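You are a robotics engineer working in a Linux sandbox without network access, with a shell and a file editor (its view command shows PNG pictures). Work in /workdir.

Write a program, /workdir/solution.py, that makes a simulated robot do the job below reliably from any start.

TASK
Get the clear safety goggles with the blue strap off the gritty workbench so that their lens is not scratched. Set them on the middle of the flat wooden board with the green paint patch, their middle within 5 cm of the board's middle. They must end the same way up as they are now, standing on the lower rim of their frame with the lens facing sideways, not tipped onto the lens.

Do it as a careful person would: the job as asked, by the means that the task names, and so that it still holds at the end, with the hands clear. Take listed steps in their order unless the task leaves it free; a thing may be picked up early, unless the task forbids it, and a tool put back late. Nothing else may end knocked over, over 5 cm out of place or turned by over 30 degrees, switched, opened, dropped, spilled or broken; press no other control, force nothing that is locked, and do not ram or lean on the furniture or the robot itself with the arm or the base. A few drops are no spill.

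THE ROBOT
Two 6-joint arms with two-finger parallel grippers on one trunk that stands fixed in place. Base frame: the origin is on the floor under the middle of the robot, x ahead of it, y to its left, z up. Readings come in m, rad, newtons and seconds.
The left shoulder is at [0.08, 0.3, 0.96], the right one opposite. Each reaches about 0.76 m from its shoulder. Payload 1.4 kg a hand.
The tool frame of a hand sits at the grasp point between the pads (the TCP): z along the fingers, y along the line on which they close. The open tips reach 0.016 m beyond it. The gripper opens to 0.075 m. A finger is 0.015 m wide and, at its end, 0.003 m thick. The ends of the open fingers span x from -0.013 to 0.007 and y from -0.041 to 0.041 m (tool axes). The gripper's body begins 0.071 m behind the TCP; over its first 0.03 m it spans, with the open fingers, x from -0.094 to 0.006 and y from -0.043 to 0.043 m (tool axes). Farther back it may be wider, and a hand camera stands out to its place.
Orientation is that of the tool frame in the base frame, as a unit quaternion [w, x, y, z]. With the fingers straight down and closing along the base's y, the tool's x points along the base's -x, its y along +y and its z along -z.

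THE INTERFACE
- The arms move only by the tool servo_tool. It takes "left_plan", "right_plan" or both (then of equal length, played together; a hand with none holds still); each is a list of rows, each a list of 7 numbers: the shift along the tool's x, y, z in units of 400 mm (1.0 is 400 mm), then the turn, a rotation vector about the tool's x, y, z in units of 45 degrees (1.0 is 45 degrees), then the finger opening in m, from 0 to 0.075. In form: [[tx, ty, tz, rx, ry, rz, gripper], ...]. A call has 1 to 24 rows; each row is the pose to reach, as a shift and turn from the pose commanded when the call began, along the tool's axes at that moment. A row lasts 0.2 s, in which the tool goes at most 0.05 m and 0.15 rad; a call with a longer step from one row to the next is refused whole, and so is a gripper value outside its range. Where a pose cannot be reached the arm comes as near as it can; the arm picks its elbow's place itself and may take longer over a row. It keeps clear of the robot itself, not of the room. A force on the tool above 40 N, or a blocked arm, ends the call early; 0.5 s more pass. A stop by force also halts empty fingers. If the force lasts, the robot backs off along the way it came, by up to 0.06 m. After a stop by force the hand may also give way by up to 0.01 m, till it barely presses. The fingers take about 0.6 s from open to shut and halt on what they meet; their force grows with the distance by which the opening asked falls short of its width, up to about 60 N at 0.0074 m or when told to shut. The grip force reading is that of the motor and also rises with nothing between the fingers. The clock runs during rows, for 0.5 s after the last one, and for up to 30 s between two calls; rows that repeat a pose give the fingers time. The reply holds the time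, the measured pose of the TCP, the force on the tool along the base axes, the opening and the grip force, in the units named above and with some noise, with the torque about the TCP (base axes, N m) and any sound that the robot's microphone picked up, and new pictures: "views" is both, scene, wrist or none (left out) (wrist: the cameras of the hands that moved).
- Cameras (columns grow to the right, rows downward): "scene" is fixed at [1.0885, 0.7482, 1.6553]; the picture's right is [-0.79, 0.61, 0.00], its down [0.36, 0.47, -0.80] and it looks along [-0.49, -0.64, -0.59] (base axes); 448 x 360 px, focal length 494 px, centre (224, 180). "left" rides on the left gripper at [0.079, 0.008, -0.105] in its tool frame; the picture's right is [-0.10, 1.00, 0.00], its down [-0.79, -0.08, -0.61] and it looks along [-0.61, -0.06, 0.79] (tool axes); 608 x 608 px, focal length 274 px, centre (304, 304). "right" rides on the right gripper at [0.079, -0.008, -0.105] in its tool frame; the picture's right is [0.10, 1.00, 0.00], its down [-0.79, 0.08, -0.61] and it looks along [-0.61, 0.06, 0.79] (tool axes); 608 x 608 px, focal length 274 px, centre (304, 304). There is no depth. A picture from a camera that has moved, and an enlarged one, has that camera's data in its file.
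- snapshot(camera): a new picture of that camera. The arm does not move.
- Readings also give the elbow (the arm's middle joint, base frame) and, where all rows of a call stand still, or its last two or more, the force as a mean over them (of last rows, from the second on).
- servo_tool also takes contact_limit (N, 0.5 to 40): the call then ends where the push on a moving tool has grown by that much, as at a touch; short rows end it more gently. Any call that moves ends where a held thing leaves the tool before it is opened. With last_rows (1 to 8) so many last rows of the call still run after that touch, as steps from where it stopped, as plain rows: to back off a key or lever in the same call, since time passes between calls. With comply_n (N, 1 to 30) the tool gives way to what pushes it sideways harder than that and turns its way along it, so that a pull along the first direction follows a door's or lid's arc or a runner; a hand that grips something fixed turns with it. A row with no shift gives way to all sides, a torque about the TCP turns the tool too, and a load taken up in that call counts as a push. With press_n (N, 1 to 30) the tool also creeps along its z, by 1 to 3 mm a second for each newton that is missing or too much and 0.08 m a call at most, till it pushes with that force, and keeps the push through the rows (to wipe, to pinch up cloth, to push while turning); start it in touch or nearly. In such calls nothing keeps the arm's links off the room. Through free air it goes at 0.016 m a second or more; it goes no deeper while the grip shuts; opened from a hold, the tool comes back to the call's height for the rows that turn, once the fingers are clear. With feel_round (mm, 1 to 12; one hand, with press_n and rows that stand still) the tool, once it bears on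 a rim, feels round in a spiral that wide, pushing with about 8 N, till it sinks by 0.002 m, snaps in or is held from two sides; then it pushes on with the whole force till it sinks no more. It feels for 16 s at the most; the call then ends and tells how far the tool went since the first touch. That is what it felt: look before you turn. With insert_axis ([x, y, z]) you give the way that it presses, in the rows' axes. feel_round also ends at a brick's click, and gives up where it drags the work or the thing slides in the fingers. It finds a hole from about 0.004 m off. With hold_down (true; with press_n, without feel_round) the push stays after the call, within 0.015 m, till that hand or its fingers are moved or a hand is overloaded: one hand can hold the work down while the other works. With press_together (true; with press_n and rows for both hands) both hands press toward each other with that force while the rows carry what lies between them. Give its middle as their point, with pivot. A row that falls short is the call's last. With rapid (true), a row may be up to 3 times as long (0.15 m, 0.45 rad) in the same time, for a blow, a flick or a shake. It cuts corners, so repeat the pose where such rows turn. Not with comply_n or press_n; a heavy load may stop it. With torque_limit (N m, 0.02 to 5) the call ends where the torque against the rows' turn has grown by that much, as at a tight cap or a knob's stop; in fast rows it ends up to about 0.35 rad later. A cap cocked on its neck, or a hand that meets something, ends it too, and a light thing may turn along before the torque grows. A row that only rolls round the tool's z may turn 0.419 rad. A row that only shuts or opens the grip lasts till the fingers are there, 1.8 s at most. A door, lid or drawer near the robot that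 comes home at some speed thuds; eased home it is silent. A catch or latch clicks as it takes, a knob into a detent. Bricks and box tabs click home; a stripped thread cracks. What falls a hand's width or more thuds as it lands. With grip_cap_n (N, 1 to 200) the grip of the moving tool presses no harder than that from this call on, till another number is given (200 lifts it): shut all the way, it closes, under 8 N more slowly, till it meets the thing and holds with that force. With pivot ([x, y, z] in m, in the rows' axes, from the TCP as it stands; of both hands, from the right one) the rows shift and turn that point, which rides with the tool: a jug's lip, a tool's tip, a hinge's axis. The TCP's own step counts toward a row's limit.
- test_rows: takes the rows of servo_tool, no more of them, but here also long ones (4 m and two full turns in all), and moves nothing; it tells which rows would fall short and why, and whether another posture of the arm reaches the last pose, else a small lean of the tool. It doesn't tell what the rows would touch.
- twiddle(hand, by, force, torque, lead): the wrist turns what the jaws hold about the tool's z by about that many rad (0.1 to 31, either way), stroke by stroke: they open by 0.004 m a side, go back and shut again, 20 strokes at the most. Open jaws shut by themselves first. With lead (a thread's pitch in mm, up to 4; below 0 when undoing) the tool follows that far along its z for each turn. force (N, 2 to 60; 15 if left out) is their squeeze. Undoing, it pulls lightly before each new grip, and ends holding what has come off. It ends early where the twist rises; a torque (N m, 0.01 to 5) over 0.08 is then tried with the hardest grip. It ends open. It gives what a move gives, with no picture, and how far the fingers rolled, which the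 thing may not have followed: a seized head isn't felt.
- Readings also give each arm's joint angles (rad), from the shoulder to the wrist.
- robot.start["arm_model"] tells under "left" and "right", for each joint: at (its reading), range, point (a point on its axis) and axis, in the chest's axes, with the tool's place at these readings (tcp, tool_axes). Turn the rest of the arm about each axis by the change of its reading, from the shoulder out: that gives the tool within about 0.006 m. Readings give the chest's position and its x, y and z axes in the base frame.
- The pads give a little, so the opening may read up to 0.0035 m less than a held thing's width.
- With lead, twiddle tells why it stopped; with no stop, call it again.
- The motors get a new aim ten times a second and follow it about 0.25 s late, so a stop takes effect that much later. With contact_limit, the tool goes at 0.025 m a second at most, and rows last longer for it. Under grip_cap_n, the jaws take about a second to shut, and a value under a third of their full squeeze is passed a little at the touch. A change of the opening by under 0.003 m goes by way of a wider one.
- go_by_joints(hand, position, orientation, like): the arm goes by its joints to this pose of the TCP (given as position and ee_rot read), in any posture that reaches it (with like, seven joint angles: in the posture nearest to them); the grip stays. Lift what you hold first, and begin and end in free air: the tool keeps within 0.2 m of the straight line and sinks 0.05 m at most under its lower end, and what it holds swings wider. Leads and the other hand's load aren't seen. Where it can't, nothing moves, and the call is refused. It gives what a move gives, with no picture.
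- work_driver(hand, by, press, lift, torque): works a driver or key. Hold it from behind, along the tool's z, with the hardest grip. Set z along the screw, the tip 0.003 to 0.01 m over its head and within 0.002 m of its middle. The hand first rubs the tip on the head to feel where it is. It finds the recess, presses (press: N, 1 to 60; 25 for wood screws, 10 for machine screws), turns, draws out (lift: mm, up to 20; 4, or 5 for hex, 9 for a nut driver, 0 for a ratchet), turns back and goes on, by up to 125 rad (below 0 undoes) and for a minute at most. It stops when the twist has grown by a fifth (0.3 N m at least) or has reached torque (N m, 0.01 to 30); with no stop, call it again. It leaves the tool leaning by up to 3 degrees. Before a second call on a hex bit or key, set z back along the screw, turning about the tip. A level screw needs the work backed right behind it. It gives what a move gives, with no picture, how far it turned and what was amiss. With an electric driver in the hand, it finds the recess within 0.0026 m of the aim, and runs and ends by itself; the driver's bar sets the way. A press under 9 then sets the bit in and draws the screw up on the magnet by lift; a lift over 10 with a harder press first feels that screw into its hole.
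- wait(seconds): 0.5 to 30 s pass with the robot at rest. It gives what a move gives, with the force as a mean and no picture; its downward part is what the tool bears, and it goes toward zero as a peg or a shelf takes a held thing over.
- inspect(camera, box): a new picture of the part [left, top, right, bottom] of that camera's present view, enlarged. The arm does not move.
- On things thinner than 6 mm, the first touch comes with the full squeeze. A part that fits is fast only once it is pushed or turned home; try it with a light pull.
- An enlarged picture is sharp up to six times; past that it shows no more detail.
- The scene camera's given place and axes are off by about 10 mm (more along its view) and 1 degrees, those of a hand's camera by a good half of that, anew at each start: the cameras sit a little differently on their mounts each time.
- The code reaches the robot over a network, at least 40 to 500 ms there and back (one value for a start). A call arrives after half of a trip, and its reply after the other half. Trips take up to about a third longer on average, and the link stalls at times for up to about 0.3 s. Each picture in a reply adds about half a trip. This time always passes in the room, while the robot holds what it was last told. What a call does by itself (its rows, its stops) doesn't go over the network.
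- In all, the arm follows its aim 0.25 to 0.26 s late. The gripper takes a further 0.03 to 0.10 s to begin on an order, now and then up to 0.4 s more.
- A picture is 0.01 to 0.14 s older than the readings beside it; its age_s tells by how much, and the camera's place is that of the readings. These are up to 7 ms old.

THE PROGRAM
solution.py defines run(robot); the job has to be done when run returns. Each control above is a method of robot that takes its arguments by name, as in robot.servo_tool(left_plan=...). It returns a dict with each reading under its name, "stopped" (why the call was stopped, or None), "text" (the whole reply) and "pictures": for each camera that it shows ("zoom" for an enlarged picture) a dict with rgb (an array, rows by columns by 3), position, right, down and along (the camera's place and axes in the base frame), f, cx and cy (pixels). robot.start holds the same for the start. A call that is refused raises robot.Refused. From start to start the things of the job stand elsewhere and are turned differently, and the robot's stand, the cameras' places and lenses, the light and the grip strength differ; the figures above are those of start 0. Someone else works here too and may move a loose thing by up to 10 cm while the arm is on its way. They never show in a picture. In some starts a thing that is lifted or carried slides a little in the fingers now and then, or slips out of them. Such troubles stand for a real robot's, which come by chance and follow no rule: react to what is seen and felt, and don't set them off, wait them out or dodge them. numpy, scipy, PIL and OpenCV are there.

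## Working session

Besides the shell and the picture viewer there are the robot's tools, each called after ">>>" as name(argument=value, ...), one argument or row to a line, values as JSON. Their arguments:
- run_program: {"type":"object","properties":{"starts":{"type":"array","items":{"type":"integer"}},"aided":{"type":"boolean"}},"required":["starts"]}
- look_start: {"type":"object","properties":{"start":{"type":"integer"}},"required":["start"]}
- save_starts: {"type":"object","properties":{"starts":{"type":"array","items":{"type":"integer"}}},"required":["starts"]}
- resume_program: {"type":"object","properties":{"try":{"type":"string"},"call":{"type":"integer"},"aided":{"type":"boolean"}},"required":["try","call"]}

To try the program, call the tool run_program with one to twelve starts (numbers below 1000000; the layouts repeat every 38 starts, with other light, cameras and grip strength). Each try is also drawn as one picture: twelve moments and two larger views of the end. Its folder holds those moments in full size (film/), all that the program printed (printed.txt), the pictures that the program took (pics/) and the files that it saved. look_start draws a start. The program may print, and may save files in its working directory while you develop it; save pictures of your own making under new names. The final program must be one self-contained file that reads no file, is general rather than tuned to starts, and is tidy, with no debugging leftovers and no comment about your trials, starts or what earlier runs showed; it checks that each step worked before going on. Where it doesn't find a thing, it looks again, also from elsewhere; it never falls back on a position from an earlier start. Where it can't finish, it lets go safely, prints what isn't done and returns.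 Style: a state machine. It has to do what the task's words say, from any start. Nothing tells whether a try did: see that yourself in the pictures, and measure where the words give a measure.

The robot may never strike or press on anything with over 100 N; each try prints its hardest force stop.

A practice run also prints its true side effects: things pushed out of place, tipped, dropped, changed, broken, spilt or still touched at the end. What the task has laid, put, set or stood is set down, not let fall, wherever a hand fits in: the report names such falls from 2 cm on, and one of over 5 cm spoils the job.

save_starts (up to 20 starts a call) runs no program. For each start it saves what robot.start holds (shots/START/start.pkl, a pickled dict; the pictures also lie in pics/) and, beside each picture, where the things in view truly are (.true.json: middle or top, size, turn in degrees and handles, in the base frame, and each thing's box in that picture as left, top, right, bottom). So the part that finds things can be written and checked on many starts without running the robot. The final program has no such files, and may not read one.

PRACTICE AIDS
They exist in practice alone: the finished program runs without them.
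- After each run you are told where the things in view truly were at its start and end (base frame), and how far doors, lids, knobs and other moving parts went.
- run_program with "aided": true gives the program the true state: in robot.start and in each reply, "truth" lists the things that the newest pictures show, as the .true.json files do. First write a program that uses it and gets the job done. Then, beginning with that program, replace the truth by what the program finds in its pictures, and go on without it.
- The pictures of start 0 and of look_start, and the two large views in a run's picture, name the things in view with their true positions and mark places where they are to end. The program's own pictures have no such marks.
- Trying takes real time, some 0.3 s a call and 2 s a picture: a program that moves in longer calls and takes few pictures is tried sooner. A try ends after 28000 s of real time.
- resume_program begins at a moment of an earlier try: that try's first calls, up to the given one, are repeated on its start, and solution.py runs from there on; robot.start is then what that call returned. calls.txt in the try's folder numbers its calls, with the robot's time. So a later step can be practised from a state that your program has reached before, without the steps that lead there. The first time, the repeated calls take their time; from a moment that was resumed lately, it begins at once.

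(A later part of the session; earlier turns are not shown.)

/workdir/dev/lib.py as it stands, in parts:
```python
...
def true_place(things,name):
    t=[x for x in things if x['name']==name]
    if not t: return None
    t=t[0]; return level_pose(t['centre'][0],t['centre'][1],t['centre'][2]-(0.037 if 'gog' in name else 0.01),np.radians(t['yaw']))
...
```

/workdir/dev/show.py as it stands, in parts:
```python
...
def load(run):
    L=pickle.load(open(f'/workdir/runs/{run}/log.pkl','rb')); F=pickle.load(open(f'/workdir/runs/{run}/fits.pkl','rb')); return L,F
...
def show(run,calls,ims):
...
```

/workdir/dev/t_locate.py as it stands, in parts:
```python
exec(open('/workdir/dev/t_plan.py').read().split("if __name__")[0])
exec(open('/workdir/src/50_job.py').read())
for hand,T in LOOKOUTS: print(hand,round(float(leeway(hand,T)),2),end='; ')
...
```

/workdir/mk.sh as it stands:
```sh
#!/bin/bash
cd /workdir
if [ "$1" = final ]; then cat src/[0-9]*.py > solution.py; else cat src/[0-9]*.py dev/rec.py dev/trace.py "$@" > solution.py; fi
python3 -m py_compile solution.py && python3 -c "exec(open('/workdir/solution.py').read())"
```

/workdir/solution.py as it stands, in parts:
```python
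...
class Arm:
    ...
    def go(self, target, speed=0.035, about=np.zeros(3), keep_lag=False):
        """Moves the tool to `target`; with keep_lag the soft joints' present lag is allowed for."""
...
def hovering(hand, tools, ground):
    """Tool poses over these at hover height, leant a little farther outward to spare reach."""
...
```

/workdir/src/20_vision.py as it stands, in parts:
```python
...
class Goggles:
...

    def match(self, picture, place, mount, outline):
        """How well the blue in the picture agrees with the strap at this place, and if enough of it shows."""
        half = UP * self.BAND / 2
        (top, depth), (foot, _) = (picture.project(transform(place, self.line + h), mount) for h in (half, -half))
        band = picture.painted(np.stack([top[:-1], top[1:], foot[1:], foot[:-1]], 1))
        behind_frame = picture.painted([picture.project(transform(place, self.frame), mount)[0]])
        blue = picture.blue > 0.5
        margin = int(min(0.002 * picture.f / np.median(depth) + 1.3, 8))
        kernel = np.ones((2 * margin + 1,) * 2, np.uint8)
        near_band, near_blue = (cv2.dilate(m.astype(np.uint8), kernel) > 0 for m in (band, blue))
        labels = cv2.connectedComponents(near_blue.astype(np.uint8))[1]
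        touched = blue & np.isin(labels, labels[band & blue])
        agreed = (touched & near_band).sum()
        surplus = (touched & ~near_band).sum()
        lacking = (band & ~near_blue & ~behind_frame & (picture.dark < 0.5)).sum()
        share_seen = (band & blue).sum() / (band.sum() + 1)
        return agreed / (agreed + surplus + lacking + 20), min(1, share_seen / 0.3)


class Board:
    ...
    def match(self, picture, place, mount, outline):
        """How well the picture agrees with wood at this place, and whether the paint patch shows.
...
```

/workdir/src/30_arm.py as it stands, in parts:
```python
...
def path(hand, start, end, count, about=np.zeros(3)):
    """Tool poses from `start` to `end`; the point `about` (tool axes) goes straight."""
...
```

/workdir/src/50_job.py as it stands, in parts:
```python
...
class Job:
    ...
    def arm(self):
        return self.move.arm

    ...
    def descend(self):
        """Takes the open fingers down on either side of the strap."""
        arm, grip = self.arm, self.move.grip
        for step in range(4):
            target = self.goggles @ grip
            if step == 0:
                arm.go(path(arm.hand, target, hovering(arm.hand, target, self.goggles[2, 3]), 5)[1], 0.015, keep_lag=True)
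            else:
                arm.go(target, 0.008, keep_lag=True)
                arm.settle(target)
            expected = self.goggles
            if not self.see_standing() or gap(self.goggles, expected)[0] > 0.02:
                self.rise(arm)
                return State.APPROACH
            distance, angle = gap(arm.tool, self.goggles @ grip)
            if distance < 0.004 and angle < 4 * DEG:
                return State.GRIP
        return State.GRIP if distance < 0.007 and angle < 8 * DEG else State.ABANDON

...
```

```bash
cd /workdir && cut -c1-220 runs/017_start104/out.txt | tail -80
```

```text
survey>PLAN c8  | g[ 4 16  0] -1d t0/1 z0 b[ 8 22  0] -1d
plan>APPROACH c8  | right a-38aw l26 e0.20 w0.11 via[ 0.49 -0.02]
approach>APPROACH c10 g1.00 | g[1 6 0] -2d t0/1 z0 err[0.  1.  0.7]
approach>DESCEND c12 g0.99 | g[2 2 0] -2d t0/1 z0 err[-0.3  1.   0.7]
descend>GRIP c16 g0.99 g0.98 | g[1 2 0] -2d t0/1 z0
grip>LIFT c18 h1/3 | g[0 1 0] -2d t0/1 z0
lift>CARRY c22 h0/1 | g[1 3 0] -3d t0/1 z38
carry>CARRY c24 h0/0 | g[0 4 0] -2d t1/1 z42
carry>CARRY c26 h1/0 | g[-1  3  0] -1d t1/1 z43
carry>AIM c29 h1/0 | g[-1  3  0] -2d t0/1 z38
aim>CARRY c31 g0.95 b0.93 <s 0.95 [3 5 0] 0d t0/1> | g[ 7 16  0] -1d t0/1 z38 err[0.9 1.4 2. ]
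carry>AIM c34 h1/0 | g[ 9 14  0] -1d t0/1 z39
aim>LOWER c36 g0.96 b0.93 <s 0.95 [4 4 0] 0d t0/1> | g[ 8 15  0] -0d t0/1 z39 err[0.6 1.4 2.9]
lower>RELEASE c41 h1/0 | g[ 8 16  0] -0d t1/1 z1 rel[179 126   1] -66d lobes216
release>SURVEY c43  | g[ 7 16  0] -0d t0/1 z0
survey>PLAN c49  | g[ 6 16  0] -1d t0/1 z0 b[10 19  0] -1d
plan>APPROACH c49  | left a-38aw l26 e0.20 w0.19 [20  0 20] -30d
approach>DESCEND c51 g0.99 | g[-4 -3  0] -2d t0/1 z0 err[ 2.6 -0.5  1.2]
descend>GRIP c55 g1.00 g1.00 | g[-8 -7  0] -1d t0/1 z0
grip>LIFT c57 h3/2 | g[-7 -8  0] -1d t0/0 z0
lift>CARRY c60 h1/0 | g[-7 -7  0] -1d t0/1 z37
carry>RECOVER c61  | g[-1 -3 32] 3d t1/9 z9
recover>SURVEY c63  | g[-1 -3 32] 3d t1/9 z9
survey>CHECK c68  | g[ 6 32 -9] -4d t0/9 z9 b[10 18  0] -1d
check>PLAN c70 g0.97 b1.00 <s 0.96 [-16 -10  -9] -4d t4/9> | g[ 3 39 -9] -5d t4/9 z9 rel[111  85   9] -58d lobes145
plan>APPROACH c70  | left a-57aw l18 e0.16 w0.15 [20  0 20] 30d
approach>APPROACH c72 g0.87 | g[ 2  2 -9] 3d t0/9 z9 err[1.2 0.5 1.3]
approach>DESCEND c74 g0.90 | g[ 1  0 -9] 4d t0/9 z9 err[ 0.6 -0.1  1.3]
descend>GRIP c81 g0.87 g0.87 g0.87 | g[-2  6 -9] 3d t0/9 z9
grip>LIFT c83 h6/8 | g[-4 -3 -8] -2d t7/9 z17
lift>CARRY c86 h2/2 | g[-4 -4 -8] -1d t1/4 z46
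carry>CARRY c88 h1/0 | g[-2 -1 -6] -0d t1/5 z37
carry>CARRY c90 h1/0 | g[ 0  1 -7] -1d t1/3 z53
carry>AIM c94 h2/1 | g[  2   2 -12] -1d t0/4 z46
aim>CARRY c96 g0.97 b0.99*0.7 <s 0.97 [-12 -11 -11] 0d t4/4> | g[  2  37 -11] -1d t4/4 z46 err[1.9 0.5 1.3]
carry>AIM c98 h0/0 | g[  4  34 -11] -1d t0/1 z48
aim>LOWER c100 g0.98 b1.00*0.9 <s 0.98 [-10  -8 -10] 1d t1/1> | g[  4  35 -10] 0d t1/1 z48 err[1.8 1.2 2.1]
lower>RELEASE c105 h0/0 g0.98 b1.00*0.9 <s 0.98 [ -9  -8 -10] 0d t0/1> | g[  4  34 -10] -0d t0/1 z26 rel[-10   7  26] 30d lobes10
release>CHECK c107  | g[ 6 37  0] -1d t0/1 z20
check>DONE c110 g0.99 b1.00 <s 0.99 [2 2 0] -0d t1/1> | g[ 8 21  0] -1d t1/1 z20 rel[-6  6 20] 31d lobes15
```

```bash
cd /workdir && cut -c1-200 runs/017_start107/out.txt | tail -32; echo; cut -c1-200 runs/017_start108/out.txt | tail -60
```

```text
survey>PLAN c8  | g[ 0 -8  0] -1d t0/1 z0 b[-1 17  0] 0d
plan>APPROACH c8  | right a-38to l40 e0.18 w0.12 [-22   0  20] -40d
approach>DESCEND c10 g1.00 | g[0 3 0] -2d t0/1 z0 err[-0.6 -2.8  0.6]
descend>GRIP c16 g1.00 g1.00 | g[3 3 0] -2d t0/1 z0
grip>LIFT c18 h3/2 | g[-4 -5  4] 5d t1/1 z0
lift>CARRY c21 h4/5 | g[5 2 0] 1d t2/2 z32
carry>CARRY c23 h1/1 | g[ 5  3 -2] 1d t0/0 z44
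carry>CARRY c25 h0/0 | g[ 6  2 -4] 1d t0/0 z41
carry>CARRY c27 h1/1 | g[ 7  1 -5] -1d t1/1 z44
carry>CARRY c29 h1/1 | g[ 8  1 -6] -1d t1/2 z44
carry>AIM c33 h1/1 | g[ 9 -1 -5] -2d t0/2 z39
aim>CARRY c35 g0.57 b0.98*0.9 <s 0.57 [-2  3 -5] 2d t1/2> | g[ 1  9 -5] 2d t1/2 z39 err[-0.9 -2.8  4.9]
carry>AIM c39 h0/0 | g[ 5  8 -5] 2d t0/2 z45
aim>LOWER c41 g0.61 b1.00*0.9 <s 0.61 [-1  4 -5] 1d t1/2> | g[ 0  7 -5] 2d t1/2 z45 err[-0.6 -2.6  4.1]
lower>RELEASE c47 h1/1 g0.65 b1.00*0.9 <s 0.64 [-1  4 -4] 1d t1/1> | g[-1  8 -4] 1d t1/1 z26 rel[18 -4 26] -41d lobes-8
release>CHECK c49  | g[-5  9  0] 2d t0/0 z20
check>DONE c53 g0.77 b1.00*0.9 <s 0.77 [0 0 0] 0d t0/0> | g[-4 11  0] 1d t0/0 z20 rel[15 -1 20] -42d lobes-12

survey>PLAN c12  | g[-10  -2   0] -1d t0/1 z0 b[15 15  0] 2d
plan>APPROACH c12  | right a-48aw l18 e0.20 w0.11 via[0.45 0.03]
approach>APPROACH c14 g0.99 | g[5 2 0] -0d t0/1 z0 err[-1.6  1.1  1. ]
approach>DESCEND c16 g0.99 | g[5 0 0] 1d t0/1 z0 err[-1.8  1.   1. ]
descend>GRIP c20 g0.99 g0.98 | g[1 1 0] -0d t0/1 z0
grip>LIFT c22 h1/1 | g[1 1 0] -1d t0/1 z0
lift>EXC stopped in row 1 (right hand): the held thing left the tool; the comma c24  | g[-3  0  0] -1d t0/1 z0
recover>SURVEY c26  | g[-3  0  0] -1d t0/1 z0
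survey>PLAN c35  | g[-9 -5  0] -1d t0/1 z0 b[-16   5   0] 1d
plan>APPROACH c35  | right a-38aw l18 e0.20 w0.12 via[ 0.45 -0.01]
approach>DESCEND c37 g0.99 | g[ 3 -2  0] 0d t0/1 z0 err[-1.8  1.5  0.9]
descend>GRIP c42 g0.99 g1.00 | g[1 1 0] 1d t0/1 z0
grip>LIFT c44 h1/4 | g[1 1 0] 1d t1/0 z1
lift>CARRY c47 h0/0 | g[2 1 1] 1d t0/1 z38
carry>CARRY c49 h0/0 | g[1 5 2] 1d t1/2 z40
carry>CARRY c51 h0/0 | g[0 6 0] 1d t0/2 z41
carry>CARRY c53 h1/1 | g[0 7 0] 1d t0/2 z42
carry>AIM c55 h0/0 | g[-2  9  1] 1d t0/2 z36
aim>LOWER c57 g0.92 b- | g[-2  9  1] 1d t0/2 z36 err[-2.   1.5  0.9]
lower>RELEASE c61 h0/0 | g[-2  9  0] 1d t1/2 z1 rel[-284   12    1] -74d lobes-322
release>SURVEY c63  | g[-2  8  0] 1d t0/1 z0
survey>PLAN c73  | g[-13  -9   0] -2d t0/1 z0 b[-2  8  0] 1d
plan>APPROACH c73  | left a38to l18 e0.20 w0.20 [20  0 20] -30d
approach>DESCEND c76 g0.99 | g[ 0 -5  0] 1d t0/1 z0 err[ 0.1 -0.6 -1.6]
descend>GRIP c82 g1.00 g1.00 | g[ 0 -1  0] -2d t0/1 z0
grip>LIFT c84 h3/2 | g[ 0 -1 -1] -4d t1/1 z0
lift>CARRY c88 h1/1 | g[-1 -2 -1] -3d t1/2 z35
carry>RECOVER c89  | g[ 0 15 44] -6d t1/1 z0
recover>SURVEY c91  | g[ 0 15 44] -6d t1/1 z0
survey>PLAN c100  8s | g[-10  -9   0] -0d t0/1 z0 b[-3  7  0] 1d
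plan>APPROACH c100  | left a38to l18 e0.20 w0.20 [20  0 20] -30d
approach>DESCEND c103 g1.00 | g[ 4 -5  0] 1d t0/1 z0 err[-0.1 -0.8 -1.6]
descend>GRIP c107 g1.00 g1.00 | g[ 1 -1  0] -1d t0/1 z0
grip>LIFT c109 h4/3 | g[ 1 -1 -3] -4d t1/1 z1
lift>CARRY c112 h1/1 | g[ 0 -1  1] -4d t1/1 z39
carry>CARRY c114 h2/1 | g[ 1 -1  0] -3d t1/1 z45
carry>CARRY c116 h1/1 | g[ 1 -1 -2] -3d t0/0 z39
carry>AIM c120 h1/1 | g[ 0 -2 -2] -2d t0/0 z38
aim>LOWER c125 g0.95 b- b- g0.96 b0.66*0.9 <s 0.96 [ 2  1 -2] 2d t1/0> | g[ -9 -17  -2] 0d t1/0 z38 err[ 0.6 -0.5  1.1]
lower>RELEASE c137 h1/1 g0.93 b- b- g0.93 b- g0.98 b0.90*0.9 <r 0.97 [ 2 -2 -4] -2d t1/1> | g[-10  13  -4] -1d t1/1 z23 rel[19 -2 23] -32d lobes-2
release>CHECK c139  | g[-9 13  0] -1d t0/0 z20
check>DONE c146 g0.62 b- g1.00 b1.00*0.9 <r 1.00 [-1  0  0] 1d t1/0> | g[-11  10   0] 2d t1/0 z20 rel[19 -1 20] -32d lobes-2
```

```bash
cd /workdir && cat dev/rec.py dev/trace.py dev/sum.py dev/show.py; ls runs/017_start108 runs/017_start108/pics | head -60
```

```text
import pickle
class Rec:
    """development only: records every call"""
    def __init__(s,robot): s.r=robot; s.start=robot.start; s.Refused=robot.Refused; s.log=[('start',{},robot.start)]; s.truth={}; s.note(robot.start)
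    def note(s,rep):
        for t in rep.get('truth') or []: s.truth[t['name']]=t
    def __getattr__(s,n):
        def call(**kw):
            rep=getattr(s.r,n)(**kw); s.log.append((n,kw,rep)); s.note(rep); return rep
        return call
    def place(s,name='safety goggles'):
        t=s.truth[name]; return level_pose(t['centre'][0],t['centre'][1],t['centre'][2]-(0.037 if 'gog' in name else 0.01),np.radians(t['yaw']))
    def save(s): pickle.dump(s.log,open('log.pkl','wb'))
OUT=[]
def say(*a):
    OUT.append(' '.join(str(x) for x in a)); open('out.txt','w').write('\n'.join(OUT)+'\n')
np.set_printoptions(suppress=True,linewidth=200)
def diff(a,b):
    "b in a's axes"
    d=np.linalg.inv(a)@b
    return str(np.round(d[:3,3]*1000).astype(int))+str(np.round(Rotation.from_matrix(d[:3,:3]).as_rotvec()/DEG,1))

# development only
import time as _time
def _ginfo(G):
    a=np.arctan2(G[0,3],G[1,3]-0.003); lean=np.arccos(-G[2,2]); h=-G[:3,0]; t=np.array([np.cos(a),-np.sin(a),0])
    return f"a{a/DEG:.0f}{'to' if (h@t)*a>0 else 'aw'} l{lean/DEG:.0f}"
def _e(a,b,mod=360):
    return f"{np.round((a[:3,3]-b[:3,3])*1000).astype(int)} {(np.degrees(yaw_of(a)-yaw_of(b))+mod/2)%mod-mod/2:.0f}d"
_SEEN=[]; _FITS=[]; _R=None
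def _spy(name):
    f=globals()[name]
    def g(*a):
        r=f(*a); pic=[x for x in a if isinstance(x,Picture)][0]
        _FITS.append((len(_R.log)-1,name,[x.name if hasattr(x,'name') else None if x is pic else x for x in a],(pic.mount,pic.on_mount,pic.slack),(r.place,r.mount,r.agreement,r.evidence) if isinstance(r,Sighting) else [(x.place,x.mount,x.agreement,x.evidence) for x in r] if isinstance(r,tuple) else r))
        if name=='find_again': _SEEN.append(f"{a[0].name[0]}{r.agreement:.2f}"+(f"*{r.evidence:.1f}" if r.evidence<0.95 else '') if r else a[0].name[0]+'-')
        if name=='find_tilted': _SEEN.append(f"T{r.match:.2f}")
        if name=='find_held': _SEEN.append('h-' if r is None else 'h%.0f/%.0f'%(gap(np.linalg.inv(r),np.linalg.inv(a[1]))[0]*1000,gap(r,a[1])[1]/DEG))
        if name=='find_both' and r and len(_R.truth):
            t=np.linalg.inv(_R.place('old painted board'))@_R.place(); e=np.linalg.inv(levelled(r[1].place,BENCH_TOP))@r[0].place
            if abs(wrapped(yaw_of(t)-yaw_of(e)))>2: e=level_pose(0,0,0,np.pi)@e
            _SEEN.append(f"<{_R.log[-1][1]['camera'][0]} {r[0].match:.2f} {_e(e,t)} t{tilt_of(e)/DEG:.0f}/{_R.truth['safety goggles']['tilt']}>")
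        return r
    globals()[name]=g
for _n in ('find_again','find_held','find_both','find_tilted'): _spy(_n)
def _wrap(name):
    f=getattr(Job,name)
    def g(self):
        t=_time.process_time(); n=len(self.robot.log); nxt='EXC'
        try:
            r=f(self); nxt=r.name; return r
        except Exception as e:
            nxt='EXC '+str(e)[:70]; raise
        finally:
            R=self.robot; msg=f"{name}>{nxt} c{len(R.log)-1} {' '.join(_SEEN)}"; _SEEN.clear()
            if _time.process_time()-t>8: msg+=f" {_time.process_time()-t:.0f}s"
            if len(R.truth) and self.goggles is not None and self.board is not None and 'safety goggles' in R.truth and 'old painted board' in R.truth and name!='plan':
                g_,b_=R.place(),R.place('old painted board')
                msg+=f" | g{_e(self.goggles,g_)} t{tilt_of(self.goggles)/DEG:.0f}/{R.truth['safety goggles']['tilt']} z{(g_[2,3]-0.86)*1000:.0f}"
                if name=='survey': msg+=f" b{_e(self.board,b_,180)}"
                if name in('lower','check'): rel=np.linalg.inv(b_)@g_; msg+=f" rel{_e(rel,np.eye(4),180)} lobes{transform(rel,GOGGLES.feet[:2])[:,0].mean()*1000:.0f}"
            if self.move and (name=='plan' or name=='carry' and self.move.worth!=getattr(self,'_w',None)):
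                m=self.move; rel=np.linalg.inv(self.board)@m.place; self._w=m.worth
                msg+=f" | {m.arm.hand} {_ginfo(m.grip)} e{m.ease:.2f} w{m.worth:.2f} {_e(rel,np.eye(4),180) if m.on_board else 'via'+str(np.round(m.place[:2,3],2))}"
            if self.move and name in('approach','aim'): msg+=f" err{np.round(self.arm.error[3:]/DEG,1)}"
            say(msg)
    setattr(Job,name,g)
for _s in State:
    if _s not in (State.DONE,State.FAILED): _wrap(_s.name.lower())
def run(robot):
    global _R
    _R=robot=Rec(robot)
    try: Job(robot).run()
    finally: robot.save(); pickle.dump(_FITS,open('fits.pkl','wb'))
exec(open('/workdir/dev/show.py').read().split("if __name__")[0])
import re
for run in sys.argv[1:]:
    run=os.path.basename(run)
    try: L=pickle.load(open(f'/workdir/runs/{run}/log.pkl','rb'))
    except Exception: print(run,'no log'); continue
    lines=open(f'/workdir/runs/{run}/out.txt').read().strip().split('\n')
    c=Counter(l.split('>')[0] for l in lines)
    g,b=truth_at(L,len(L)); rel=np.linalg.inv(b)@g
    odd=[l.split(' |')[0][:70] for l in lines if re.search('EXC|>ABANDON|>RECOVER|carry>LOWER|check>(PLAN|SURVEY)|lower>LIFT|descend>APPROACH|approach>PLAN|survey.* T|FAILED',l) or re.search(r'^(aim|lower|check).*(<[rl]|b-)',l)]
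    print(run,f"calls {len(L)} grips {c['grip']} off {np.linalg.norm(rel[:2,3])*1000:.0f} z{rel[2,3]*1000:.0f} lobes {transform(rel,GOGGLES.feet[:2])[:,0].mean()*1000:.0f}",'; '.join(odd[:8]))
exec(open('/workdir/dev/lib.py').read())
import sys, functools
@functools.lru_cache(3)
def load(run):
    L=pickle.load(open(f'/workdir/runs/{run}/log.pkl','rb')); F=pickle.load(open(f'/workdir/runs/{run}/fits.pkl','rb')); return L,F
def picture_of(L,f):
    shot=list(L[f[0]][2]['pictures'].values())[0]; p=Picture(shot,f[3][0],f[3][2]); p.on_mount=f[3][1]; return p
def bgr(p): return np.clip(p.image,0,255).astype(np.uint8)[...,::-1].copy()
def truth_at(L,c):
    T={}
    for n,kw,rep in L[:c+1]:
        for t in rep.get('truth') or []: T[t['name']]=t
    T=list(T.values()); return true_place(T,'safety goggles'),true_place(T,'old painted board')
def show(run,calls,ims):
    L,F=load(run)
    for c in calls:
        im=None
        for f in F:
            if f[0]!=c: continue
            p=picture_of(L,f)
            if im is None: im=bgr(p)
            if f[1]=='find_again':
                th=GOGGLES if f[2][0]=='goggles' else BOARD
                draw(th,p,Sighting(f[2][2],p.mount,0,0),im,(0,255,255))
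                if f[4]: draw(th,p,Sighting(*f[4]),im,(0,0,255))
            if f[1]=='find_held' and f[4] is not None: draw(GOGGLES,p,Sighting(p.mount@f[4],p.mount,0,0),im,(0,0,255))
        if im is None: im=list(L[c][2]['pictures'].values())[0]['rgb'][...,::-1].copy()
        im=cv2.copyMakeBorder(im,0,max(im.shape[:2])-im.shape[0],0,max(im.shape[:2])-im.shape[1],0)
        cv2.putText(im,f'{run} {c}',(5,20),0,0.6,(0,255,0),2); ims.append(im)
if __name__=='__main__':
    ims=[]
    for a in sys.argv[1:]:
        run,cs=a.split(':'); show(run,[int(c) for c in cs.split(',')],ims)
    n=3 if len(ims)<=6 else 4
    sheet(ims,n,(520,520) if n==3 else (400,400))
runs/017_start108:
calls.txt
film
film.png
fits.pkl
log.pkl
out.txt
pics
printed.txt
solution.py

runs/017_start108/pics:
000_left.json
000_left.png
000_right.json
000_right.png
000_scene.json
000_scene.png
006_scene.json
006_scene.png
007_zoom.json
007_zoom.png
008_scene.json
008_scene.png
009_zoom.json
009_zoom.png
010_zoom.json
010_zoom.png
013_right.json
013_right.png
014_zoom.json
014_zoom.png
017_right.json
017_right.png
019_right.json
019_right.png
021_right.json
021_right.png
024_right.json
024_right.png
026_right.json
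026_right.png
034_scene.json
034_scene.png
035_zoom.json
035_zoom.png
036_scene.json
036_scene.png
037_zoom.json
037_zoom.png
038_zoom.json
038_zoom.png
041_right.json
041_right.png
042_zoom.json
042_zoom.png
045_right.json
045_right.png
047_right.json
047_right.png
```

```bash
cd /workdir && python3 dev/show.py 017_start107:35,41,53 017_start108:57,122,141 && echo ok
```

```text
Traceback (most recent call last):
  File "/workdir/dev/show.py", line 33, in <module>
    run,cs=a.split(':'); show(run,[int(c) for c in cs.split(',')],ims)
                         ~~~~^^^^^^^^^^^^^^^^^^^^^^^^^^^^^^^^^^^^^^^^^
  File "/workdir/dev/show.py", line 27, in show
    if im is None: im=list(L[c][2]['pictures'].values())[0]['rgb'][...,::-1].copy()
                      ~~~~~~~~~~~~~~~~~~~~~~~~~~~~~~~~~~^^^
IndexError: list index out of range
```

View /workdir/dev/a.png

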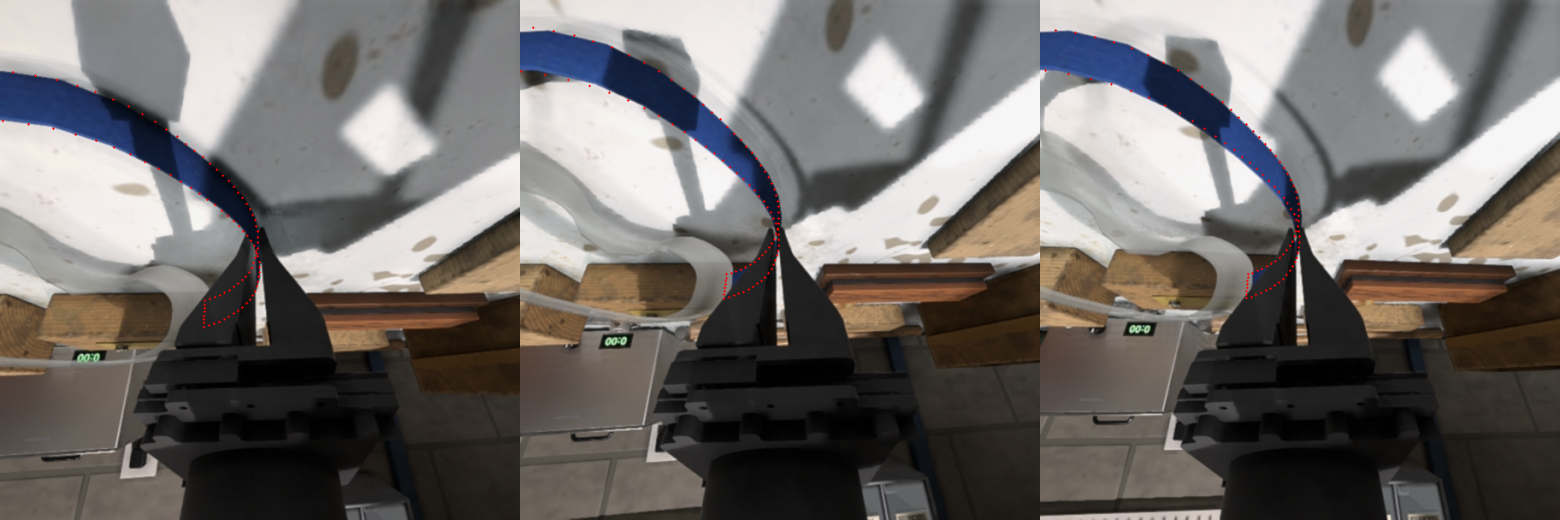

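```bash
cd /workdir && python3 - <<'E'
import pickle
for r in ('017_start107','017_start108'):
    F=pickle.load(open(f'runs/{r}/fits.pkl','rb')) if False else None
E
cat > /tmp/l.py <<'E'
exec(open('/workdir/dev/show.py').read().split("if __name__")[0])
for r in ('017_start107','017_start108'):
    L,F=load(r)
    print(r,[(f[0],L[f[0]][1].get('camera')) for f in F if f[1]=='find_both'])
E
python3 /tmp/l.py
```

```text
017_start107 [(35, 'scene'), (41, 'scene'), (47, 'scene'), (53, 'scene')]
017_start108 [(57, 'scene'), (122, 'scene'), (125, 'scene'), (131, 'scene'), (134, 'scene'), (137, 'right'), (143, 'scene'), (146, 'right')]
```

```bash
cd /workdir && python3 dev/show.py 017_start107:35,53 017_start108:57,122,125,143 && echo ok
```

```text
ok
```

View /workdir/dev/a.png

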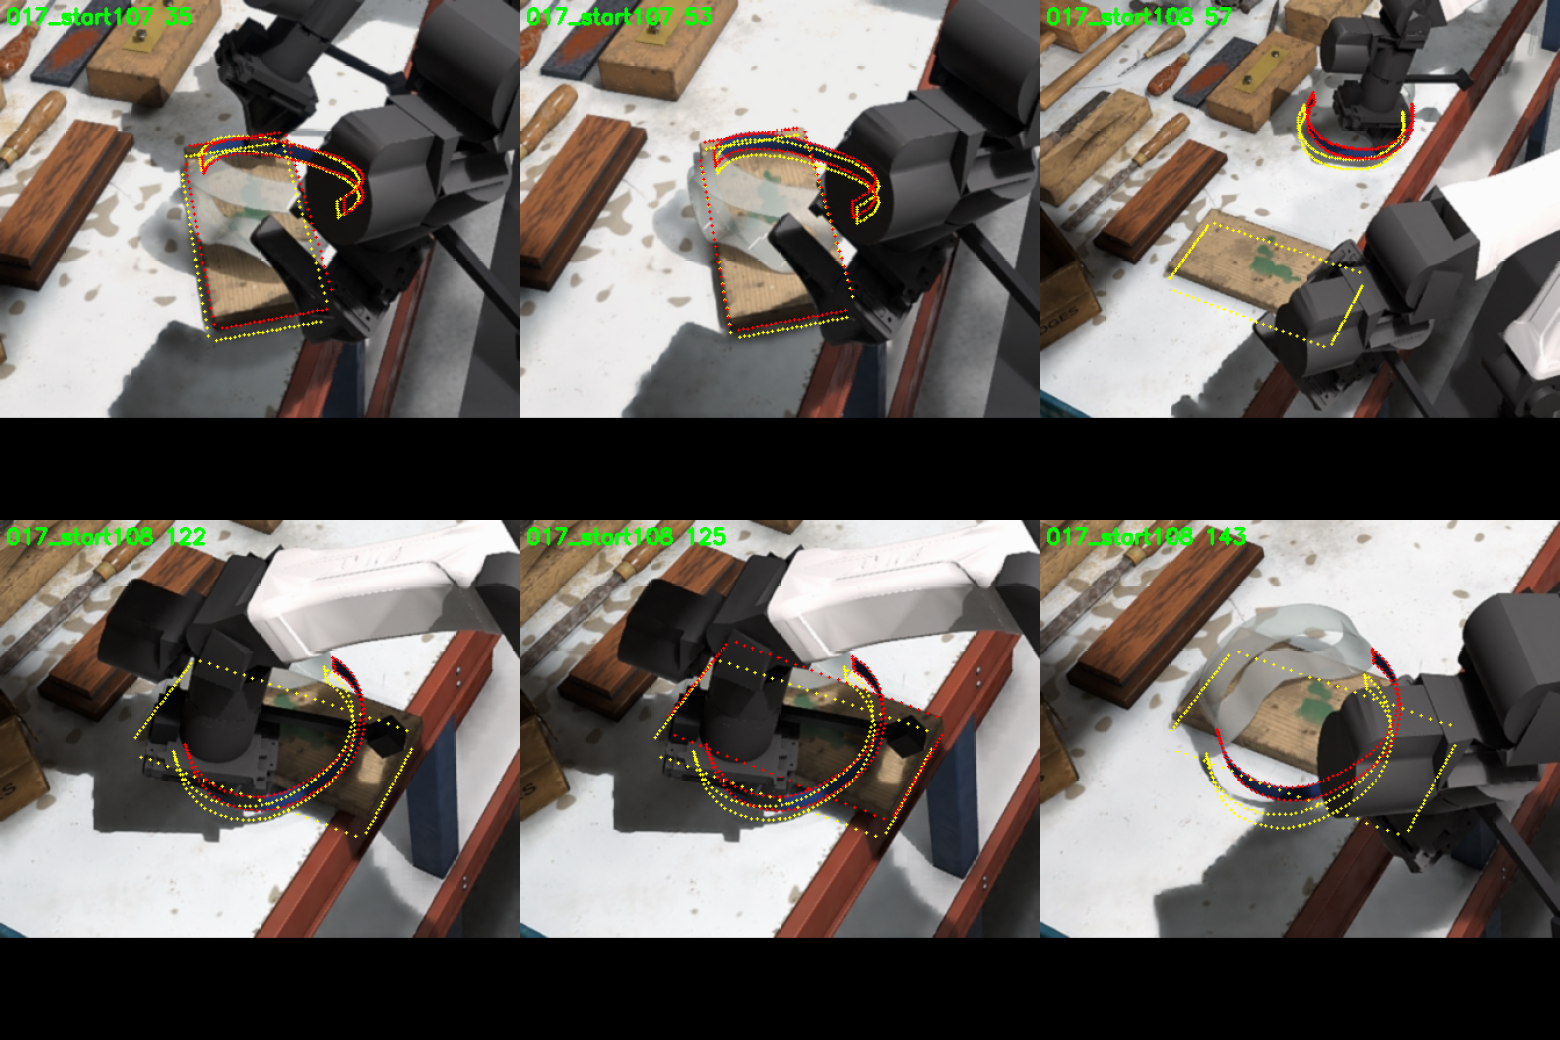

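```bash
cd /workdir && cat > /tmp/p.py <<'E'
exec(open('/workdir/dev/lib.py').read())
import glob
rows=[]
for d in sorted(glob.glob('/workdir/shots/*'),key=lambda s:int(os.path.basename(s))):
    try: S=pickle.load(open(d+'/start.pkl','rb'))
    except Exception as e: continue
    import json
    T=json.load(open(glob.glob(d+'/pics/*scene*.true.json')[0])) if glob.glob(d+'/pics/*scene*.true.json') else None
    sh=S['pictures']['scene']
    try:
        g=true_place(T,'safety goggles'); b=true_place(T,'old painted board')
        print(os.path.basename(d),np.round(sh['position'],2),np.round(g[:2,3],2),np.round(b[:2,3],2))
    except Exception as e: print(os.path.basename(d),np.round(sh['position'],2),'?',e)
E
python3 /tmp/p.py | head -80; cat dev/lib.py
```

```text
0 [1.09 0.75 1.66] ? string indices must be integers, not 'str'
1 [0.9  0.22 1.57] ? string indices must be integers, not 'str'
2 [0.9  0.49 1.5 ] ? string indices must be integers, not 'str'
4 [ 0.72 -0.37  1.63] ? string indices must be integers, not 'str'
6 [ 0.79 -0.45  1.68] ? string indices must be integers, not 'str'
7 [0.76 0.43 1.56] ? string indices must be integers, not 'str'
8 [0.94 0.08 1.63] ? string indices must be integers, not 'str'
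9 [ 0.82 -0.35  1.61] ? string indices must be integers, not 'str'
10 [ 0.08 -0.51  1.76] ? string indices must be integers, not 'str'
11 [ 1.   -0.25  1.51] ? string indices must be integers, not 'str'
12 [ 0.51 -0.52  1.68] ? string indices must be integers, not 'str'
13 [ 0.66 -0.44  1.61] ? string indices must be integers, not 'str'
14 [0.88 0.47 1.51] ? string indices must be integers, not 'str'
15 [ 0.81 -0.08  1.62] ? string indices must be integers, not 'str'
16 [ 0.92 -0.05  1.58] ? string indices must be integers, not 'str'
17 [ 0.99 -0.23  1.49] ? string indices must be integers, not 'str'
19 [0.74 0.23 1.65] ? string indices must be integers, not 'str'
20 [ 0.9  -0.43  1.41] ? string indices must be integers, not 'str'
21 [0.16 0.64 1.49] ? string indices must be integers, not 'str'
22 [ 0.9  -0.44  1.51] ? string indices must be integers, not 'str'
23 [0.87 0.02 1.7 ] ? string indices must be integers, not 'str'
24 [ 0.89 -0.79  1.59] ? string indices must be integers, not 'str'
25 [ 0.86 -0.39  1.52] ? string indices must be integers, not 'str'
26 [ 0.71 -0.62  1.41] ? string indices must be integers, not 'str'
27 [ 0.75 -0.46  1.6 ] ? string indices must be integers, not 'str'
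28 [0.04 0.29 1.69] ? string indices must be integers, not 'str'
29 [ 0.63 -0.52  1.52] ? string indices must be integers, not 'str'
30 [0.84 0.14 1.64] ? string indices must be integers, not 'str'
31 [ 0.4  -0.52  1.71] ? string indices must be integers, not 'str'
32 [0.74 0.87 1.68] ? string indices must be integers, not 'str'
33 [-0.11 -0.48  1.72] ? string indices must be integers, not 'str'
35 [ 0.7  -0.54  1.51] ? string indices must be integers, not 'str'
36 [-0.19 -0.63  1.82] ? string indices must be integers, not 'str'
37 [0.89 0.12 1.67] ? string indices must be integers, not 'str'
import pickle, glob, os, json, time
for _f in sorted(glob.glob('/workdir/src/[0-9]*.py')): exec(compile(open(_f).read(),_f,'exec'))
np.set_printoptions(suppress=True,linewidth=200)
def tool_of(rep,h):
    q=rep[h+'_ee_rot']; return pose(rep[h+'_position'],Rotation.from_quat([*q[1:],q[0]]).as_matrix())
def true_place(things,name):
    t=[x for x in things if x['name']==name]
    if not t: return None
    t=t[0]; return level_pose(t['centre'][0],t['centre'][1],t['centre'][2]-(0.037 if 'gog' in name else 0.01),np.radians(t['yaw']))
def draw(thing,pic,s,im=None,col=(0,0,255)):
    im=np.clip(pic.image,0,255).astype(np.uint8)[...,::-1].copy() if im is None else im
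    e=thing.edges(transform(np.linalg.inv(s.place),pic.camera(s.mount)[:3,3]))[0]
    for u in pic.project(transform(s.place,e),s.mount)[0]: cv2.circle(im,(int(u[0]),int(u[1])),1,col,-1)
    return im
def sheet(ims,n,size,path='/workdir/dev/a.png'):
    ims=[cv2.resize(i,size,interpolation=cv2.INTER_AREA) for i in ims]
    while len(ims)%n: ims.append(np.zeros_like(ims[0]))
    cv2.imwrite(path,np.vstack([np.hstack(ims[k:k+n]) for k in range(0,len(ims),n)]))
def scene_pic(shot): return Picture(shot,pose(shot['position']),[0.008]*3+[0.7*DEG]*3)
FLAT=np.array([0.02,0.02,0.001,0.5*DEG,0.5*DEG,10*DEG])
def err(a,b,mod=360):
    return np.round((a[:3,3]-b[:3,3])*1000,0), round((np.degrees(yaw_of(a)-yaw_of(b))+mod/2)%mod-mod/2,1)
```

```bash
cd /workdir && cat > src/00_head.py <<'E'
"""Stands the safety goggles on the middle of the painted board.

The goggles are only ever held by their strap, kept upright and carried just
clear of the bench, so nothing touches the lens. The arms are soft and their
readings are off by some degrees, so pictures guide every step: the hand's
camera leads the fingers to the strap and watches it for slips, and goggles and
board are measured against each other in one picture before and after the
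set-down. Where no single arm reaches from the goggles to the board, or the
strap slides toward the fingertips, the goggles are stood down on the way and
taken up anew.
"""
E
python3 - <<'E'
import re
p='/workdir/src/50_job.py'
s=open(p).read()
old="""                arm.go(path(arm.hand, target, hovering(arm.hand, target, self.goggles[2, 3]), 5)[1], 0.015, keep_lag=True)
"""
new="""                way_up = path(arm.hand, target, hovering(arm.hand, target, self.goggles[2, 3]), 5)
                arm.go(way_up[1], 0.015, keep_lag=True)
"""
assert old in s
s=s.replace(old,new)
open(p,'w').write(s)
p='/workdir/src/20_vision.py'
s=open(p).read()
old='''    def match(self, picture, place, mount, outline):
        """How well the blue in'''
new='''    def match(self, picture, place, mount, _outline):
        """How well the blue in'''
assert old in s
s=s.replace(old,new)
open(p,'w').write(s)
E
./mk.sh final; awk 'length>120{print FILENAME": "FNR": "length}' solution.py; python3 -m pyflakes solution.py 2>&1 | head; python3 -m pycodestyle --max-line-length=120 solution.py 2>&1 | head; sed -n 1,30p solution.py; grep -n -B6 -A4 "^FINGER_OUTLINE" solution.py
```

```text
python3.13: No module named pyflakes
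python3.13: No module named pycodestyle
"""Stands the safety goggles on the middle of the painted board.

The goggles are only ever held by their strap, kept upright and carried just
clear of the bench, so nothing touches the lens. The arms are soft and their
readings are off by some degrees, so pictures guide every step: the hand's
camera leads the fingers to the strap and watches it for slips, and goggles and
board are measured against each other in one picture before and after the
set-down. Where no single arm reaches from the goggles to the board, or the
strap slides toward the fingertips, the goggles are stood down on the way and
taken up anew.
"""
from collections import Counter
from copy import copy
from dataclasses import dataclass, replace
from enum import Enum, auto
from itertools import product

import cv2
import numpy as np
from scipy.interpolate import CubicSpline
from scipy.ndimage import maximum_filter, uniform_filter1d
from scipy.spatial import ConvexHull
from scipy.spatial.transform import Rotation

# ---------------------------------------------------------------------------
# Poses (4 x 4 matrices, base frame unless said otherwise)
# ---------------------------------------------------------------------------

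UP = np.array([0.0, 0.0, 1.0])
DEG = np.pi / 180
519-    eye, seen = picture.camera(under.mount)[:3, 3], under.mount @ first.relative
520-    ray = seen[:3, 3] - eye
521-    guess = pose(eye + ray * (goggles[2, 3] - eye[2]) / ray[2],
522-                 turn(UP * (yaw_of(seen) - yaw_of(goggles))) @ goggles[:3, :3])
523-    return fit(GOGGLES, picture.fixed_at(under.mount), guess, spread), under
524-
525:FINGER_OUTLINE = np.array([(-0.032, 0, -0.0237), (-0.0093, 0, 0.0089), (-0.0012, 0, 0.0153), (0.0066, 0, 0.0148),
526-                           (0.006, 0.0028, 0.0166), (0.004, 0.0064, -0.0061), (0.002, 0.0178, -0.0311)])
527-
528-
529-def camera_offset(picture, opening):
```

```bash
cd /workdir && echo >> src/00_head.py && head -c 200 src/25_mount.py | head -3 && python3 - <<'E'
p='/workdir/src/25_mount.py'
s=open(p).read()
s="\n\n# The outline of a finger as its hand's camera sees it, in tool axes with the fingers shut.\n"+s.lstrip('\n')
open(p,'w').write(s)
E
./mk.sh final; python3 - <<'E'
import ast,re,collections
src=open('/workdir/solution.py').read()
t=ast.parse(src)
defs=[]
for n in ast.walk(t):
    if isinstance(n,(ast.FunctionDef,ast.ClassDef)): defs.append(n.name)
    if isinstance(n,ast.Name) and isinstance(n.ctx,ast.Store): defs.append(n.id)
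    if isinstance(n,ast.Attribute) and isinstance(n.ctx,ast.Store): defs.append(n.attr)
    if isinstance(n,ast.arg): defs.append(n.arg)
    if isinstance(n,ast.alias): defs.append(n.asname or n.name)
words=collections.Counter(re.findall(r'\w+',src))
print([d for d in set(defs) if words[d]<2])
E
grep -n -B4 -A3 "^FINGER_OUTLINE" solution.py; grep -n -B3 "^# -----" solution.py | grep -c . ; wc -l solution.py
```

```text
FINGER_OUTLINE = np.array([(-0.032, 0, -0.0237), (-0.0093, 0, 0.0089), (-0.0012, 0, 0.0153), (0.0066, 0, 0.0148),
                           (0.006, 0.0028, 0.0166), (0.004, 0.0064, -0.0061), (0.002,['carry', 'release', '_outline', 'recover', 'plan', 'descend', 'lift', 'abandon', 'approach', 'check']
524-    return fit(GOGGLES, picture.fixed_at(under.mount), guess, spread), under
525-
526-
527-# The outline of a finger as its hand's camera sees it, in tool axes with the fingers shut.
528:FINGER_OUTLINE = np.array([(-0.032, 0, -0.0237), (-0.0093, 0, 0.0089), (-0.0012, 0, 0.0153), (0.0066, 0, 0.0148),
529-                           (0.006, 0.0028, 0.0166), (0.004, 0.0064, -0.0061), (0.002, 0.0178, -0.0311)])
530-
531-
48
1304 solution.py
```

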